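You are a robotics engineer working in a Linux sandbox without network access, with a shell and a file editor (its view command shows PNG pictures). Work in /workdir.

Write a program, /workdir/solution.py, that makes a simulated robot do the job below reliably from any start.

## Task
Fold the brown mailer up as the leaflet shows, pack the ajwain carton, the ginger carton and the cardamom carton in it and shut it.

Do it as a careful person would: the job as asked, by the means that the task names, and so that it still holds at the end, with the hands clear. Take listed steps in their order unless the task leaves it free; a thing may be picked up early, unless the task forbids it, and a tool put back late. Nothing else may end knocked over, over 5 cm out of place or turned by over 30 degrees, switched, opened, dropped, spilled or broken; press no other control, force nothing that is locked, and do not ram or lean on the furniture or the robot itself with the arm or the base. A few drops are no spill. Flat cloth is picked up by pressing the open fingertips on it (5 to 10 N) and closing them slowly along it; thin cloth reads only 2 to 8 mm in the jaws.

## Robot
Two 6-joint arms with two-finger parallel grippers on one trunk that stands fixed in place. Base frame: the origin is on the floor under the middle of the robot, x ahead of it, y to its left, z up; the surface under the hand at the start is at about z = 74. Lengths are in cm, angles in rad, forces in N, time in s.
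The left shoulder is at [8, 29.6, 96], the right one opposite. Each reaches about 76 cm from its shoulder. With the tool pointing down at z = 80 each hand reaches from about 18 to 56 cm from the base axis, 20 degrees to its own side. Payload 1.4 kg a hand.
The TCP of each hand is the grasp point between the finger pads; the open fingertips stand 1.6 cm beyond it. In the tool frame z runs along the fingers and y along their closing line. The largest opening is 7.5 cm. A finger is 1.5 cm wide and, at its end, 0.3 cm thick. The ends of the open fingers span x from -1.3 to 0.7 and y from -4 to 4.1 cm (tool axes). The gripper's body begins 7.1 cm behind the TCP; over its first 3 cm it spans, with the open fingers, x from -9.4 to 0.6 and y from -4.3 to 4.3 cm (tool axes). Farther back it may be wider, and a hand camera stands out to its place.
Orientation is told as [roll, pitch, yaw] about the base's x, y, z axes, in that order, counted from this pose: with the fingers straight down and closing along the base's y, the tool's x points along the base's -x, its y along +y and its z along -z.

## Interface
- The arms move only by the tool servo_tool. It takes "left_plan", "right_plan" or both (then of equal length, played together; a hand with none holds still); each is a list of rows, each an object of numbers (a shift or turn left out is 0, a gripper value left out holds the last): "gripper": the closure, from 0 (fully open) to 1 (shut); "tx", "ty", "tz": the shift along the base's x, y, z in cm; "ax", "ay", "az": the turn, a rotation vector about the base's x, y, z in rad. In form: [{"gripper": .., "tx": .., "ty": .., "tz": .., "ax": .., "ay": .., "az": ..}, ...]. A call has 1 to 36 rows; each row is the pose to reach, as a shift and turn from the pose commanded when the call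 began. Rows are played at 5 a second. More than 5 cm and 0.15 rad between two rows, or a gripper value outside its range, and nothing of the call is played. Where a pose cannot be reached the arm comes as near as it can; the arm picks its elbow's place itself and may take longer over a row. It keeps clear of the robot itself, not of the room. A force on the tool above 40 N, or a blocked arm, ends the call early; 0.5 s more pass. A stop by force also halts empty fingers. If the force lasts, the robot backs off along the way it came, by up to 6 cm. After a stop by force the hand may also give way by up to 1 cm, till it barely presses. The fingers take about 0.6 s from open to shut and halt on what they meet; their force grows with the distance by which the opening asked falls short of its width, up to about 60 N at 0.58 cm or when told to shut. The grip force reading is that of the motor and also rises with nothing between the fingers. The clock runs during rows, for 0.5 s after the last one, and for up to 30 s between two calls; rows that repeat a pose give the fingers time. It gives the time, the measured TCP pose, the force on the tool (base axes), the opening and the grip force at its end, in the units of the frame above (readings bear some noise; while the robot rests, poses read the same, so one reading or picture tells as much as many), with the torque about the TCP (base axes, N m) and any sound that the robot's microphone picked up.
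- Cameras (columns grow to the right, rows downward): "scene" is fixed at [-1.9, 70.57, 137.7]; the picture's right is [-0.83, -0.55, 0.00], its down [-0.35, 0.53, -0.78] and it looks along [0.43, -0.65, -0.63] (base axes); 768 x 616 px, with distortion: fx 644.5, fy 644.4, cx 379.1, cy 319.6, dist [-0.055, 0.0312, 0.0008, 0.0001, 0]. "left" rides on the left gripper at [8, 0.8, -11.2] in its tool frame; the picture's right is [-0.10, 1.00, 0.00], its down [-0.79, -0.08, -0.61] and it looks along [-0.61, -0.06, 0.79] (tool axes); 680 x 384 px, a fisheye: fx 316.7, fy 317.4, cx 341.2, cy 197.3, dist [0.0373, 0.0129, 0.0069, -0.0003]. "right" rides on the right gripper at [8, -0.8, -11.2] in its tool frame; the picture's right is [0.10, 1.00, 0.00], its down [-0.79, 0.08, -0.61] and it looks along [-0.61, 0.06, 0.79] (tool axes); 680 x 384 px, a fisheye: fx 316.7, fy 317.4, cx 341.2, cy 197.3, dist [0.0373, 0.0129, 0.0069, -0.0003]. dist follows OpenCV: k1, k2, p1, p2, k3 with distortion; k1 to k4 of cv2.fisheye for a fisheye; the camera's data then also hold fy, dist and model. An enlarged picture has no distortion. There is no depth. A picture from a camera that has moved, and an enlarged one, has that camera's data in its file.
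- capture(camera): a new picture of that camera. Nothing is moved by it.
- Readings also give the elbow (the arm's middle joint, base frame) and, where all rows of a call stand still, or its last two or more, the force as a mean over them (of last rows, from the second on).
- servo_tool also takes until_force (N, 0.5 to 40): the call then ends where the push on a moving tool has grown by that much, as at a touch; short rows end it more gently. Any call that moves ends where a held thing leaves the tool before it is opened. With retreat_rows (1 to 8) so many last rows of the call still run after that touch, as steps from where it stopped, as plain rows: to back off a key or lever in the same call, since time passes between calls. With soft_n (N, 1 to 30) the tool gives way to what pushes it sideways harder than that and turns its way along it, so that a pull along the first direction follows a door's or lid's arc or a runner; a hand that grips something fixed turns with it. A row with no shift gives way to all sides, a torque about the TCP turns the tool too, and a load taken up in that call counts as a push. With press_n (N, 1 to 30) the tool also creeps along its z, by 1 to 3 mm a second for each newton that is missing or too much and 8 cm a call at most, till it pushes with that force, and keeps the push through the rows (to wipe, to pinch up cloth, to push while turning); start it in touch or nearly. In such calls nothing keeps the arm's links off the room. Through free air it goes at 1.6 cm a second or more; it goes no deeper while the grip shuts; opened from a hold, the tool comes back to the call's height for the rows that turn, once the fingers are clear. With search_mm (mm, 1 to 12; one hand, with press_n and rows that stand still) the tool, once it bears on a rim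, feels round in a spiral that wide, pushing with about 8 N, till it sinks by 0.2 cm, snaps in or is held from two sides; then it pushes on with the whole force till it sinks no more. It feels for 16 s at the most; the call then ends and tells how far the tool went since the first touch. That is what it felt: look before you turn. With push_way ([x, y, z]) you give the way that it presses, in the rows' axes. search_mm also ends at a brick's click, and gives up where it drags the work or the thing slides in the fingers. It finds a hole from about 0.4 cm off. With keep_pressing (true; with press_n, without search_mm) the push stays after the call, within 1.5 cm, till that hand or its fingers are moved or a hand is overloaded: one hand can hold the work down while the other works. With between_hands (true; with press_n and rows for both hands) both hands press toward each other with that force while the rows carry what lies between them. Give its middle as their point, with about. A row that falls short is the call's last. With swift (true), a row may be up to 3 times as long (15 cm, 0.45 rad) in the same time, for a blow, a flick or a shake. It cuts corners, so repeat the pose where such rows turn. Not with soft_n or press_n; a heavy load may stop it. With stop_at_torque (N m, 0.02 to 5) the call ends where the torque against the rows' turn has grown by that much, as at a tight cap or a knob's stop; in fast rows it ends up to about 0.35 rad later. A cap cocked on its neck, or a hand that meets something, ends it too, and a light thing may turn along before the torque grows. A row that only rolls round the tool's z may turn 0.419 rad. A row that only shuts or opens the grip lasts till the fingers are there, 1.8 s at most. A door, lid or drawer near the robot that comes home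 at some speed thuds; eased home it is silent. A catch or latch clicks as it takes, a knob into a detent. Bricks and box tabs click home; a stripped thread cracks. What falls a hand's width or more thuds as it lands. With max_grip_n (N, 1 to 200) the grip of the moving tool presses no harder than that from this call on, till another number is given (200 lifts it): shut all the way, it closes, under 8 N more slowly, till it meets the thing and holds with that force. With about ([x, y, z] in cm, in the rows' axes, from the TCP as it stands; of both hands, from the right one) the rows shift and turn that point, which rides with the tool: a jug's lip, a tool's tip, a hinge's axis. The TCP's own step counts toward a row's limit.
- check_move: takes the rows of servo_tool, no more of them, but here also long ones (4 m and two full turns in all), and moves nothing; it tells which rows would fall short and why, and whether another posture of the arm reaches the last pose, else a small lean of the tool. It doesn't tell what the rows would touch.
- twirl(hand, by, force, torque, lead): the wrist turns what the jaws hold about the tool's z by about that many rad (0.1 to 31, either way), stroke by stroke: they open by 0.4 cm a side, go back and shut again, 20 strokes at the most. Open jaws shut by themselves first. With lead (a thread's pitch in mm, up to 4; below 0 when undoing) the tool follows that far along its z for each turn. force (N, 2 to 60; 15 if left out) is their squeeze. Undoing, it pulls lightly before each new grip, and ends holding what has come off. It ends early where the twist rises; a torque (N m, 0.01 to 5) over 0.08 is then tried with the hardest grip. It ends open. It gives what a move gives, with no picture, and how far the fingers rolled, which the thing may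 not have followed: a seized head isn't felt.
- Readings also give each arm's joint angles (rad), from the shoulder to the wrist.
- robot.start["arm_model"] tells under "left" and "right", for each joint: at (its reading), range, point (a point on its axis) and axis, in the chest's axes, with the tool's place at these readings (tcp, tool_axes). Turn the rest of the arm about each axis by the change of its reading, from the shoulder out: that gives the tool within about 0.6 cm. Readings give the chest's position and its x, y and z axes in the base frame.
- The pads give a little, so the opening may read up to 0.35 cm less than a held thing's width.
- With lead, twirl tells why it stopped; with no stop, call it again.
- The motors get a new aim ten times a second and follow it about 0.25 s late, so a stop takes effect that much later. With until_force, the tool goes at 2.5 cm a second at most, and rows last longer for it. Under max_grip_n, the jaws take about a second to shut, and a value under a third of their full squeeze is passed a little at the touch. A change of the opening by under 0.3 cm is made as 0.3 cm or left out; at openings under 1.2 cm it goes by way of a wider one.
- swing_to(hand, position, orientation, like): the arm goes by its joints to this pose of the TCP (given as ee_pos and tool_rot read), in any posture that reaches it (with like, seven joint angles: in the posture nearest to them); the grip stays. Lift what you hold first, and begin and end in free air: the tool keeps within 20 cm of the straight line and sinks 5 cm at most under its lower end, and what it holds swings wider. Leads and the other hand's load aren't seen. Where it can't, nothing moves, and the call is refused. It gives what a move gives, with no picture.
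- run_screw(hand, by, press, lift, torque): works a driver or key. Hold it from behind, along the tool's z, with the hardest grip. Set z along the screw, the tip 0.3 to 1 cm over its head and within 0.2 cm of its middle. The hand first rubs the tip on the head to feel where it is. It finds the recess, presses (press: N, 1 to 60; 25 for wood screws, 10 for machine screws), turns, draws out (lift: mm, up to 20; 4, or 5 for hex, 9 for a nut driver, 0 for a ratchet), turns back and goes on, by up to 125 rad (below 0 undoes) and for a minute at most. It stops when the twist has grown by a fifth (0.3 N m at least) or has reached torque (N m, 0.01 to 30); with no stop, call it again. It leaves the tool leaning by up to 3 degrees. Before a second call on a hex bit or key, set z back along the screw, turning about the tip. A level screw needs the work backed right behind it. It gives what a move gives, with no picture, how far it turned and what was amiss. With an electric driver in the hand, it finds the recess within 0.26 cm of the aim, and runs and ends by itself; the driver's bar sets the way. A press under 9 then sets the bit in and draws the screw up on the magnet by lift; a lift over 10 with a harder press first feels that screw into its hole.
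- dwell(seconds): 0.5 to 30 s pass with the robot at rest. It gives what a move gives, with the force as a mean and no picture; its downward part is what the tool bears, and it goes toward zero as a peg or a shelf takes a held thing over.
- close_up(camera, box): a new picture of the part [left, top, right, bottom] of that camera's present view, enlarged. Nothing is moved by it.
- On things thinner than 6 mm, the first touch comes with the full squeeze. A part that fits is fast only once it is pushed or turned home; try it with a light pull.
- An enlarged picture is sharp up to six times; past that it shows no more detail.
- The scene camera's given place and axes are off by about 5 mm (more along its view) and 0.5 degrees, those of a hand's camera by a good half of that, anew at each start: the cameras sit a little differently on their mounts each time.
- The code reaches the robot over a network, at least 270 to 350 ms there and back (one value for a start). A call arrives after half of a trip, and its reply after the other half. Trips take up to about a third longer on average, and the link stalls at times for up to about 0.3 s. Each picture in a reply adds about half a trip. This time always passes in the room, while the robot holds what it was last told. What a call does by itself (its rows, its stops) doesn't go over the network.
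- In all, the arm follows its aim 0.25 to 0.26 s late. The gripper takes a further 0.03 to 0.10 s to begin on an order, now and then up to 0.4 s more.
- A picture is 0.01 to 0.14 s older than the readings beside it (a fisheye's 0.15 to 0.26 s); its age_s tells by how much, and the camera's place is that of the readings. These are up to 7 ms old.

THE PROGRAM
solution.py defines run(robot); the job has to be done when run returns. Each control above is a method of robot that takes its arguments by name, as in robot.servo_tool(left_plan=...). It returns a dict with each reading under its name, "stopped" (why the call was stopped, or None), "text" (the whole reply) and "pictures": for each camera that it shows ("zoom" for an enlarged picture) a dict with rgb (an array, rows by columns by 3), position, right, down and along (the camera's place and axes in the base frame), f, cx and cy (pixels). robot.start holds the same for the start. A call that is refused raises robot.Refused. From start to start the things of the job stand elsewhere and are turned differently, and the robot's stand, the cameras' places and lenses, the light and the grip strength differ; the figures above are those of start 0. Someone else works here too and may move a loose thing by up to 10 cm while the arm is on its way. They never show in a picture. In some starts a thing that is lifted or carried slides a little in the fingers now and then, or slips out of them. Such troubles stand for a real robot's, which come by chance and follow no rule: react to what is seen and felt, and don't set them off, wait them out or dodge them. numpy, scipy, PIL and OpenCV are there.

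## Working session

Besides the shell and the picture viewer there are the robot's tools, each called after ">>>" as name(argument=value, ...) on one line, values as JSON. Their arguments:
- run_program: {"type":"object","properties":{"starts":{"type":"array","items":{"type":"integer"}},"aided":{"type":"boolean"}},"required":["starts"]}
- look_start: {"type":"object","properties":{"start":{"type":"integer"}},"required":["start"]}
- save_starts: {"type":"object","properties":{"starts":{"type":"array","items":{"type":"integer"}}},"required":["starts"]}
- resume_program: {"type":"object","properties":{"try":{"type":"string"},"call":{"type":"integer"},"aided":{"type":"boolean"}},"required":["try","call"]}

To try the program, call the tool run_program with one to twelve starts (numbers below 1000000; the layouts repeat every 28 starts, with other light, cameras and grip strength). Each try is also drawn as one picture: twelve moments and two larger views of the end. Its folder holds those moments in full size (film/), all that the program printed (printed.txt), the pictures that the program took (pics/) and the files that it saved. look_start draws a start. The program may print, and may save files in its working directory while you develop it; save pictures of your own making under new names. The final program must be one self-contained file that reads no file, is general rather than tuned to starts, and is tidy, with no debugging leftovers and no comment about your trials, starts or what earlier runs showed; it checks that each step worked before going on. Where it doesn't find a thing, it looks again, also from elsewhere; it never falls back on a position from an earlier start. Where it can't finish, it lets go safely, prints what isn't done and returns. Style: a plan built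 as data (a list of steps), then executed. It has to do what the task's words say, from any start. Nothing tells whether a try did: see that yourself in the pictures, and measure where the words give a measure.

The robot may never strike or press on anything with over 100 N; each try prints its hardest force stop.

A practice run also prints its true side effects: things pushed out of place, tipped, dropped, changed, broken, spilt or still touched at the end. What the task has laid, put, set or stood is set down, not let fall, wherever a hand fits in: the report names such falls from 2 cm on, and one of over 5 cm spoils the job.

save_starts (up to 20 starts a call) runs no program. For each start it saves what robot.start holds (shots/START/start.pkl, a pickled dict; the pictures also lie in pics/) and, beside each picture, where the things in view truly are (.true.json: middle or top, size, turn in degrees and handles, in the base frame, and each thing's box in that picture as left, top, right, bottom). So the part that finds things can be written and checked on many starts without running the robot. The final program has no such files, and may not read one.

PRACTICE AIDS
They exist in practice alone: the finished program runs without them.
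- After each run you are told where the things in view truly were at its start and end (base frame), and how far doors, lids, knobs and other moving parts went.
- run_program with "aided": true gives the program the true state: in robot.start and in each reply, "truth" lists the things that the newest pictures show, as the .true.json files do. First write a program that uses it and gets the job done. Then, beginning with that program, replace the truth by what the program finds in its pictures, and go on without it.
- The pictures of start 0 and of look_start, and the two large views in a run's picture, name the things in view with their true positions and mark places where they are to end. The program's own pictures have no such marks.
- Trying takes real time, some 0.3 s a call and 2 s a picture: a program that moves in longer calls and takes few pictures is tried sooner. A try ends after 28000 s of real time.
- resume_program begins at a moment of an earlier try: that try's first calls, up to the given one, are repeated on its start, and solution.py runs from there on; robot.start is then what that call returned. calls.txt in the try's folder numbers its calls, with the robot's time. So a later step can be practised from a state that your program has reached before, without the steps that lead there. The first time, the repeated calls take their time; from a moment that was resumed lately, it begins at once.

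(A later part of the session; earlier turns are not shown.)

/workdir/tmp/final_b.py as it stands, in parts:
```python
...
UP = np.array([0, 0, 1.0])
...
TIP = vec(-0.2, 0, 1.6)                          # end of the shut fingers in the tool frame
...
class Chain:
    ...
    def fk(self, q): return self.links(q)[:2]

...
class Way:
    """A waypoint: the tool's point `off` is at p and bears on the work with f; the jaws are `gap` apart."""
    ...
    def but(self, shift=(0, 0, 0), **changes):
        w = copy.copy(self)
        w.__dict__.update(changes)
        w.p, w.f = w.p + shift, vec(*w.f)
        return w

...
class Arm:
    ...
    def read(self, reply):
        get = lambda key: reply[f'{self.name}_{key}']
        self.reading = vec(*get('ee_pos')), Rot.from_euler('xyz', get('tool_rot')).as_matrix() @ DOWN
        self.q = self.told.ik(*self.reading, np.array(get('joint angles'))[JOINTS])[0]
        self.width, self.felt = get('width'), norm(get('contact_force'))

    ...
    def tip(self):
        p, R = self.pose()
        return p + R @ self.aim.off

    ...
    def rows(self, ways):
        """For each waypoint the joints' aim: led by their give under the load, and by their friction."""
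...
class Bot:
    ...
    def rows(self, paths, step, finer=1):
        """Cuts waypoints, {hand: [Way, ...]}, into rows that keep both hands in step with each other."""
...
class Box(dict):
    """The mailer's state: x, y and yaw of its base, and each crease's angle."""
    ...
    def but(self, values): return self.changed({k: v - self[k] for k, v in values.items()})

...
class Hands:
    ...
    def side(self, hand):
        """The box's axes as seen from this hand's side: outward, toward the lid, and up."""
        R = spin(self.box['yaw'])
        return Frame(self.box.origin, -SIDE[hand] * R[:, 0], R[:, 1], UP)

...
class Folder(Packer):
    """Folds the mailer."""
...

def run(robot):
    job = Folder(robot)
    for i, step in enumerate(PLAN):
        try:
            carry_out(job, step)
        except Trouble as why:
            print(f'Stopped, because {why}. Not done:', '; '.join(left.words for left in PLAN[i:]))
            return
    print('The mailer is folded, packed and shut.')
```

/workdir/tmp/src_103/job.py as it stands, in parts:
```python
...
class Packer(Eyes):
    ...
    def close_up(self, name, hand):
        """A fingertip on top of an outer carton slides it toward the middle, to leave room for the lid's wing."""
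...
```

>>> resume_program(try="111_start200", call=562, aided=true)

```text
start 200: the program ran to its end; ended at 1225 s after 8 calls; force stops 0; side effects: mailer left roll is still touched; picture: runs/113_start200/film.png
truly, at the start (base frame, cm): brown mailer middle [45.7, 2.5, 74.1], turned -133.0 degrees; ajwain carton middle [41.1, 31.4, 74.8], turned 73.0 degrees; brown mailer inside top [45.9, 2.3, 74.3], turned -133.0 degrees; ginger carton middle [66.1, 34.0, 74.8], turned -157.0 degrees; cardamom carton middle [33.2, -29.0, 74.8], turned 112.0 degrees; brown mailer right front ear middle [30.8, 0.0, 74.1], turned to -0.0 degrees (shut 90.0, open 0.0); brown mailer right wall top middle [33.7, -10.3, 74.1], turned to 0.0 degrees (shut 90.0, open 0.0); brown mailer right inner wall middle [31.1, -13.1, 74.1], turned to 0.0 degrees (shut 90.0, open 0.0); brown mailer right outer wall middle [36.5, -7.4, 74.1], turned to -0.0 degrees (shut 90.0, open 0.0); brown mailer front wall middle [38.9, 8.9, 74.1], turned to 0.0 degrees (shut 90.0, open 0.0); brown mailer right back ear middle [44.2, -12.5, 74.1], turned to 0.0 degrees (shut 90.0, open 0.0); brown mailer back wall middle [52.5, -3.8, 74.1], turned to -0.0 degrees (shut 90.0, open 0.0); brown mailer right lid wing middle [51.3, -18.4, 74.1], turned to 0.0 degrees (shut 90.0, open 0.0); brown mailer left front ear middle [47.1, 17.6, 74.1], turned to -0.0 degrees (shut 90.0, open 0.0); brown mailer left outer wall middle [54.9, 12.4, 74.1], turned to -0.0 degrees (shut 90.0, open 0.0); brown mailer lid middle [59.2, -10.0, 74.1], turned to -0.0 degrees (shut 90.0, open 0.0)
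truly, at the end (base frame, cm): brown mailer middle [36.3, 11.8, 77.7], turned -93.0 degrees; brown mailer right wall top middle [37.5, 0.9, 82.5], turned to 90.9 degrees (shut 90.0, open 0.0); brown mailer left wall top middle [38.6, 19.4, 86.7], turned to 93.8 degrees (shut 90.0, open 0.0); brown mailer left front ear middle [34.7, 20.3, 84.0], turned to 89.5 degrees (shut 90.0, open 0.0); brown mailer right lid wing middle [36.9, 2.3, 80.6], turned to 91.8 degrees (shut 90.0, open 0.0); brown mailer left lid wing middle [37.9, 19.1, 84.5], turned to 90.7 degrees (shut 90.0, open 0.0); brown mailer left outer wall middle [37.7, 20.6, 83.4], turned to 89.6 degrees (shut 90.0, open 0.0); brown mailer right outer wall middle [36.6, 1.4, 79.0], turned to 89.6 degrees (shut 90.0, open 0.0); brown mailer left inner wall middle [37.7, 19.9, 83.2], turned to 85.7 degrees (shut 90.0, open 0.0); brown mailer lid middle [38.3, 10.0, 85.1], turned to 84.1 degrees (shut 90.0, open 0.0); brown mailer tuck flap middle [32.3, 10.7, 83.8], turned to 95.2 degrees (shut 90.0, open 0.0); brown mailer front wall middle [31.7, 11.0, 82.6], turned to 89.7 degrees (shut 90.0, open 0.0); brown mailer back wall middle [42.6, 11.0, 79.8], turned to 90.9 degrees (shut 90.0, open 0.0)
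truly, parts that move: brown mailer right front ear turns from 90 (shut) to 0 (open) degrees: -0 at the start, -0 to 89.5 on the way, 89.5 at the end; brown mailer right wall top turns from 90 (shut) to 0 (open) degrees: 0 at the start, 0 to 90.9 on the way, 90.9 at the end; brown mailer right inner wall turns from 90 (shut) to 0 (open) degrees: 0 at the start, 0 to 88.6 on the way, 88.6 at the end; brown mailer right outer wall turns from 90 (shut) to 0 (open) degrees: -0 at the start, -0 to 89.6 on the way, 89.6 at the end; brown mailer front wall turns from 90 (shut) to 0 (open) degrees: 0 at the start, 0 to 89.9 on the way, 89.7 at the end; brown mailer right back ear turns from 90 (shut) to 0 (open) degrees: 0 at the start, 0 to 0 on the way, 0 at the end; brown mailer back wall turns from 90 (shut) to 0 (open) degrees: -0 at the start, -0 to 91 on the way, 90.9 at the end; brown mailer right lid wing turns from 90 (shut) to 0 (open) degrees: 0 at the start, 0 to 92 on the way, 91.8 at the end
start [38.01  9.59 82.05] [0.1, -1.2, 19.9] (' left wall top', [41.1, 9.7, 81.4], 94.8) (' left inner wall', None, None) (' lid', [40.9, 0.2, 83.2], 70.8)
unhold [37.6   9.84 84.17] [4.5, -1.9, -3.9] (' left wall top', [40.8, 10.0, 83.1], 93.8) (' left inner wall', [40.3, 9.9, 79.5], 85.7) (' lid', [40.7, 0.5, 83.3], 82.2)
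left [35.61 19.06 88.17] [0.8, -0.8, -3.4] (' left wall top', [38.6, 19.4, 86.7], 93.8) (' left inner wall', [37.7, 19.9, 83.2], 85.7) (' lid', [38.3, 10.0, 85.1], 84.1)
```

```bash
cd /workdir && cp tmp/final_b.py solution.py
```

```text
(no output)
```

```bash
cd /workdir && cat > tmp/rel.py <<'EOF'
import sys
s=open('tmp/final_b.py').read()
s=s[:s.index('def run(robot)')]+'''def run(robot):
    T = {}
    job = Folder(robot); a = job.arm['left']; job.box = Box(40.7, 0.2, -92); S = job.side('left')
    def show(tag):
        r = job.bot.reply
        for t in robot.capture(camera='left').get('truth', []): T[t['name']] = t
        robot.close_up(camera='left', box=[300, 130, 390, 195])
        print(tag, np.round(a.tip(), 2), r['left_contact_force'], *[(n, t.get('centre'), t.get('now')) for n in (' left wall top', ' lid') for t in [T.get('brown mailer' + n, {})]])
    p, R = a.true.fk(a.q)
    way = Way(p + R @ TIP + UP * 0.2, R, 0, f=(0, 0, -19))
    a.sent, a.aim, a.goal, a.loaded, a.lag = a.rows([way])[-1]
    free = way.but(f=(0, 0, 0))
    show('start')
'''+''.join('    '+l+'\n' for l in sys.argv[1:])
open('solution.py','w').write(s)
EOF
python3 tmp/rel.py "job.go('left', free); show('free')" "job.go('left', free.but(-1.5 * R[:, 2]), step=1); show('back1')" "job.go('left', free.but(-4 * R[:, 2]), step=1); show('back2')"
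```

```text
(no output)
```

>>> resume_program(try="111_start200", call=562, aided=true)

```text
start 200: the program ran to its end; ended at 1226 s after 11 calls; force stops 0; side effects: mailer lid is still touched; mailer left roll is still touched; picture: runs/114_start200/film.png
truly, at the start (base frame, cm): brown mailer middle [45.7, 2.5, 74.1], turned -133.0 degrees; ajwain carton middle [41.1, 31.4, 74.8], turned 73.0 degrees; brown mailer inside top [45.9, 2.3, 74.3], turned -133.0 degrees; ginger carton middle [66.1, 34.0, 74.8], turned -157.0 degrees; cardamom carton middle [33.2, -29.0, 74.8], turned 112.0 degrees; brown mailer right front ear middle [30.8, 0.0, 74.1], turned to -0.0 degrees (shut 90.0, open 0.0); brown mailer right wall top middle [33.7, -10.3, 74.1], turned to 0.0 degrees (shut 90.0, open 0.0); brown mailer right inner wall middle [31.1, -13.1, 74.1], turned to 0.0 degrees (shut 90.0, open 0.0); brown mailer right outer wall middle [36.5, -7.4, 74.1], turned to -0.0 degrees (shut 90.0, open 0.0); brown mailer front wall middle [38.9, 8.9, 74.1], turned to 0.0 degrees (shut 90.0, open 0.0); brown mailer right back ear middle [44.2, -12.5, 74.1], turned to 0.0 degrees (shut 90.0, open 0.0); brown mailer back wall middle [52.5, -3.8, 74.1], turned to -0.0 degrees (shut 90.0, open 0.0); brown mailer right lid wing middle [51.3, -18.4, 74.1], turned to 0.0 degrees (shut 90.0, open 0.0); brown mailer left front ear middle [47.1, 17.6, 74.1], turned to -0.0 degrees (shut 90.0, open 0.0); brown mailer left outer wall middle [54.9, 12.4, 74.1], turned to -0.0 degrees (shut 90.0, open 0.0); brown mailer lid middle [59.2, -10.0, 74.1], turned to -0.0 degrees (shut 90.0, open 0.0)
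truly, at the end (base frame, cm): ajwain carton middle [38.6, -2.3, 76.1], turned -3.0 degrees; cardamom carton middle [38.9, 3.1, 76.3], turned 176.0 degrees; brown mailer left wall top middle [40.3, 12.1, 83.2], turned to 93.5 degrees (shut 90.0, open 0.0); brown mailer tuck flap middle [34.4, 3.0, 82.4], turned to 101.5 degrees (shut 90.0, open 0.0); brown mailer left lid wing middle [39.7, 11.4, 81.8], turned to 90.7 degrees (shut 90.0, open 0.0); brown mailer lid middle [40.0, 2.5, 83.9], turned to 75.7 degrees (shut 90.0, open 0.0); brown mailer left front ear middle [36.8, 12.5, 79.8], turned to 89.5 degrees (shut 90.0, open 0.0); brown mailer left outer wall middle [39.9, 12.7, 79.6], turned to 89.6 degrees (shut 90.0, open 0.0); brown mailer left inner wall middle [39.9, 12.0, 79.6], turned to 86.0 degrees (shut 90.0, open 0.0); brown mailer front wall middle [33.7, 3.2, 79.6], turned to 89.9 degrees (shut 90.0, open 0.0); brown mailer right lid wing middle [38.6, -5.8, 80.8], turned to 91.9 degrees (shut 90.0, open 0.0); brown mailer right wall top middle [39.1, -6.9, 82.0], turned to 90.9 degrees (shut 90.0, open 0.0); brown mailer right inner wall middle [38.7, -6.2, 78.5], turned to 88.6 degrees (shut 90.0, open 0.0); brown mailer right outer wall middle [38.7, -6.9, 78.4], turned to 89.6 degrees (shut 90.0, open 0.0); brown mailer back wall middle [44.8, 2.6, 78.4], turned to 91.0 degrees (shut 90.0, open 0.0)
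truly, parts that move: brown mailer right front ear turns from 90 (shut) to 0 (open) degrees: -0 at the start, -0 to 89.5 on the way, 89.5 at the end; brown mailer right wall top turns from 90 (shut) to 0 (open) degrees: 0 at the start, 0 to 90.9 on the way, 90.9 at the end; brown mailer right inner wall turns from 90 (shut) to 0 (open) degrees: 0 at the start, 0 to 88.6 on the way, 88.6 at the end; brown mailer right outer wall turns from 90 (shut) to 0 (open) degrees: -0 at the start, -0 to 89.6 on the way, 89.6 at the end; brown mailer front wall turns from 90 (shut) to 0 (open) degrees: 0 at the start, 0 to 89.9 on the way, 89.9 at the end; brown mailer right back ear turns from 90 (shut) to 0 (open) degrees: 0 at the start, 0 to 0 on the way, 0 at the end; brown mailer back wall turns from 90 (shut) to 0 (open) degrees: -0 at the start, -0 to 91 on the way, 91 at the end; brown mailer right lid wing turns from 90 (shut) to 0 (open) degrees: 0 at the start, 0 to 92 on the way, 91.9 at the end
start [38.01  9.59 82.05] [0.1, -1.2, 19.9] (' left wall top', [41.1, 9.7, 81.4], 94.8) (' lid', [40.9, 0.2, 83.2], 70.8)
free [37.84  9.63 81.95] [3.8, -1.3, -0.4] (' left wall top', [41.1, 9.7, 81.4], 94.8) (' lid', [40.9, 0.2, 83.2], 70.9)
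back1 [37.58 10.56 82.48] [1.4, -1.7, -4.2] (' left wall top', [40.7, 10.6, 81.7], 93.5) (' lid', [40.5, 1.0, 83.4], 71.4)
back2 [37.22 12.11 84.11] [0.5, -2.6, -3.7] (' left wall top', [40.3, 12.1, 83.2], 93.5) (' lid', [40.0, 2.5, 83.9], 75.7)
```

```bash
cd /workdir && cp tmp/final_b.py solution.py; cat > tmp/zs.py <<'EOF'
import glob
from PIL import Image
d=sorted(glob.glob('/workdir/runs/*'))[-1]
f=sorted(glob.glob(d+'/pics/*zoom*.png'))[:6]
W=Image.new('RGB',(1200,290*-(-len(f)//3)))
for i,n in enumerate(f): W.paste(Image.open(n).convert('RGB').resize((400,290)),((i%3)*400,(i//3)*290))
W.save('/workdir/tmp/a.png')
EOF
python3 tmp/zs.py
```

```text
(no output)
```

View /workdir/tmp/a.png

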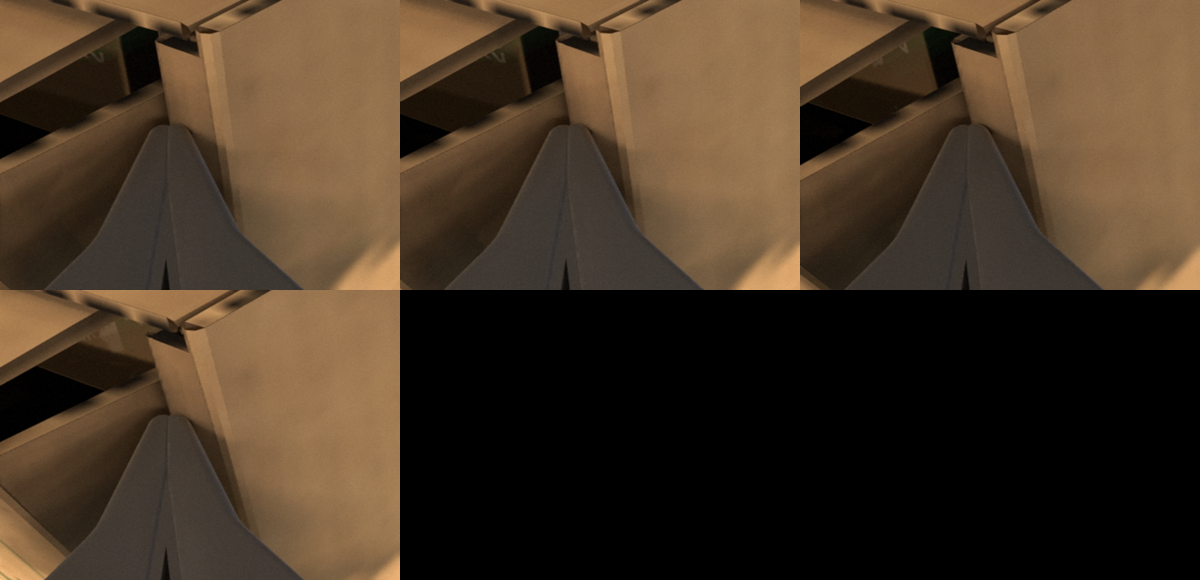

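```bash
cd /workdir && python3 tmp/rel.py "job.go('left', free)" "tilt = lambda d, u=0: free.but(S.d(u, 0, 0), R=turn(np.cross(S.d(1, 0, 0), UP) * np.radians(d)) @ R)" "print(tilt(15).R[:, 2], R[:, 2])" "for tag, w in (('upright15', tilt(15)), ('upright28', tilt(28)), ('flat', tilt(-20)), ('open', free.but(gap=1.2))):" "    job.go('left', w, hold=1); job.go('left', w.but(S.d(0.5, 0, 2)), step=1, hold=1); show(tag)" "    if T['brown mailer left wall top']['centre'][2] < 81.6: break" "    job.go('left', w, free, step=1)"
```

```text
(no output)
```

>>> resume_program(try="111_start200", call=562, aided=true)

```text
start 200: the program ran to its end; ended at 1225 s after 7 calls; force stops 0; side effects: mailer lid is still touched; picture: runs/115_start200/film.png
truly, at the start (base frame, cm): brown mailer middle [45.7, 2.5, 74.1], turned -133.0 degrees; ajwain carton middle [41.1, 31.4, 74.8], turned 73.0 degrees; brown mailer inside top [45.9, 2.3, 74.3], turned -133.0 degrees; ginger carton middle [66.1, 34.0, 74.8], turned -157.0 degrees; cardamom carton middle [33.2, -29.0, 74.8], turned 112.0 degrees; brown mailer right front ear middle [30.8, 0.0, 74.1], turned to -0.0 degrees (shut 90.0, open 0.0); brown mailer right wall top middle [33.7, -10.3, 74.1], turned to 0.0 degrees (shut 90.0, open 0.0); brown mailer right inner wall middle [31.1, -13.1, 74.1], turned to 0.0 degrees (shut 90.0, open 0.0); brown mailer right outer wall middle [36.5, -7.4, 74.1], turned to -0.0 degrees (shut 90.0, open 0.0); brown mailer front wall middle [38.9, 8.9, 74.1], turned to 0.0 degrees (shut 90.0, open 0.0); brown mailer right back ear middle [44.2, -12.5, 74.1], turned to 0.0 degrees (shut 90.0, open 0.0); brown mailer back wall middle [52.5, -3.8, 74.1],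 turned to -0.0 degrees (shut 90.0, open 0.0); brown mailer right lid wing middle [51.3, -18.4, 74.1], turned to 0.0 degrees (shut 90.0, open 0.0); brown mailer left front ear middle [47.1, 17.6, 74.1], turned to -0.0 degrees (shut 90.0, open 0.0); brown mailer left outer wall middle [54.9, 12.4, 74.1], turned to -0.0 degrees (shut 90.0, open 0.0); brown mailer lid middle [59.2, -10.0, 74.1], turned to -0.0 degrees (shut 90.0, open 0.0)
truly, at the end (base frame, cm): brown mailer middle [40.6, 0.2, 74.1], turned -93.0 degrees; ajwain carton middle [40.3, -5.1, 75.1], turned -2.0 degrees; ginger carton middle [40.8, 6.0, 75.1], turned 177.0 degrees; cardamom carton middle [40.5, 0.3, 75.1], turned 177.0 degrees; brown mailer tuck flap middle [35.5, 0.5, 81.5], turned to 104.1 degrees (shut 90.0, open 0.0); brown mailer lid middle [40.9, 0.2, 83.1], turned to 71.0 degrees (shut 90.0, open 0.0); brown mailer left wall top middle [41.1, 9.7, 81.4], turned to 93.5 degrees (shut 90.0, open 0.0); brown mailer left lid wing middle [40.5, 8.9, 80.5], turned to 90.7 degrees (shut 90.0, open 0.0); brown mailer left front ear middle [37.9, 9.9, 77.7], turned to 89.5 degrees (shut 90.0, open 0.0); brown mailer front wall middle [35.0, 0.5, 77.8], turned to 89.9 degrees (shut 90.0, open 0.0); brown mailer left outer wall middle [41.1, 10.1, 77.8], turned to 89.6 degrees (shut 90.0, open 0.0); brown mailer left inner wall middle [41.0, 9.4, 77.8], turned to 85.9 degrees (shut 90.0, open 0.0); brown mailer right lid wing middle [39.8, -8.3, 80.5], turned to 92.0 degrees (shut 90.0, open 0.0); brown mailer right wall top middle [40.2, -9.3, 81.4], turned to 90.9 degrees (shut 90.0, open 0.0); brown mailer right front ear middle [37.1, -9.1, 77.7], turned to 89.5 degrees (shut 90.0,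 open 0.0); brown mailer right inner wall middle [40.2, -8.9, 77.8], turned to 88.6 degrees (shut 90.0, open 0.0)
truly, parts that move: brown mailer right front ear turns from 90 (shut) to 0 (open) degrees: -0 at the start, -0 to 89.5 on the way, 89.5 at the end; brown mailer right wall top turns from 90 (shut) to 0 (open) degrees: 0 at the start, 0 to 90.9 on the way, 90.9 at the end; brown mailer right inner wall turns from 90 (shut) to 0 (open) degrees: 0 at the start, 0 to 88.6 on the way, 88.6 at the end; brown mailer right outer wall turns from 90 (shut) to 0 (open) degrees: -0 at the start, -0 to 89.6 on the way, 89.6 at the end; brown mailer front wall turns from 90 (shut) to 0 (open) degrees: 0 at the start, 0 to 89.9 on the way, 89.9 at the end; brown mailer right back ear turns from 90 (shut) to 0 (open) degrees: 0 at the start, 0 to 0 on the way, 0 at the end; brown mailer back wall turns from 90 (shut) to 0 (open) degrees: -0 at the start, -0 to 91 on the way, 91 at the end; brown mailer right lid wing turns from 90 (shut) to 0 (open) degrees: 0 at the start, 0 to 92 on the way, 92 at the end
start [38.01  9.59 82.05] [0.1, -1.2, 19.9] (' left wall top', [41.1, 9.7, 81.4], 94.8) (' lid', [40.9, 0.2, 83.2], 70.8)
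[ 0.06341437 -0.46794096 -0.88148164] [ 0.05600574 -0.6800963  -0.73098042]
upright15 [37.35  9.92 83.64] [0.5, -1.2, -2.2] (' left wall top', [41.1, 9.7, 81.4], 93.5) (' lid', [40.9, 0.2, 83.1], 71.0)
```

```bash
cd /workdir && cp tmp/final_b.py solution.py; grep -h -A1 "pinned" runs/10[0-8]_*/log.txt | grep pinned | grep -o "|[lr] .*" | tr '\n' ' ' | cut -c1-1500
```

```text
|l -9.4,-3.4,7.6 P-0,-0,-19 |l -9.1,-3.2,8.0 e0.1,0.4,0.1 P0,-1,-20 |l -9.2,-3.6,7.7 P-0,-0,-19 |l -9.2,-3.5,7.8 P-1,-1,-19 |l -9.0,-3.6,7.8 P-1,-0,-18 |l -9.2,-3.6,7.7 P-1,-1,-19 |l -9.2,-3.6,8.0 P0,-0,-20 |l -9.2,-3.5,7.7 P-0,-0,-19 |l -9.3,-3.8,7.6 P-0,-0,-19 |l -9.3,-3.5,7.8 P0,-0,-19 |l -9.1,-3.5,7.9 P-0,-0,-20 |l -9.2,-3.5,7.6 P-1,-1,-18 |l -9.2,-3.5,7.8 P-0,-1,-19 |l -9.1,-3.6,7.9 P-0,-0,-20 |l -9.1,-3.4,8.0 P0,-0,-20 |l -10.9,-4.9,4.9 e-1.7,-1.3,-3.0 P0,-0,-1 |l -10.7,-5.2,4.7 e-1.9,-1.6,-3.2 P0,0,-0 |l -8.4,-3.6,8.0 P-0,-0,-19 |l -9.2,-3.7,8.0 P-0,-0,-19 |l -9.1,-3.5,7.8 P-1,-1,-19 |l -9.3,-3.5,7.8 P-0,-0,-19 |l -9.0,-3.3,8.0 P-1,-0,-19 |l -9.2,-3.5,7.8 P0,-0,-20 |l -9.3,-3.8,7.6 P-1,-0,-18 |l -9.1,-3.7,8.1 P0,0,-20 |l -9.2,-3.7,7.9 P-0,-0,-20 |l -9.2,-3.6,7.7 P-0,-0,-19 |l -9.1,-3.6,7.9 P-1,-0,-19 |l -9.0,-3.5,7.8 P-1,-0,-19 |l -9.1,-3.4,7.8 P-1,-1,-19 |l -9.3,-3.5,7.7 P-0,-0,-19 |l -9.3,-3.5,7.8 P0,0,-19 
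```

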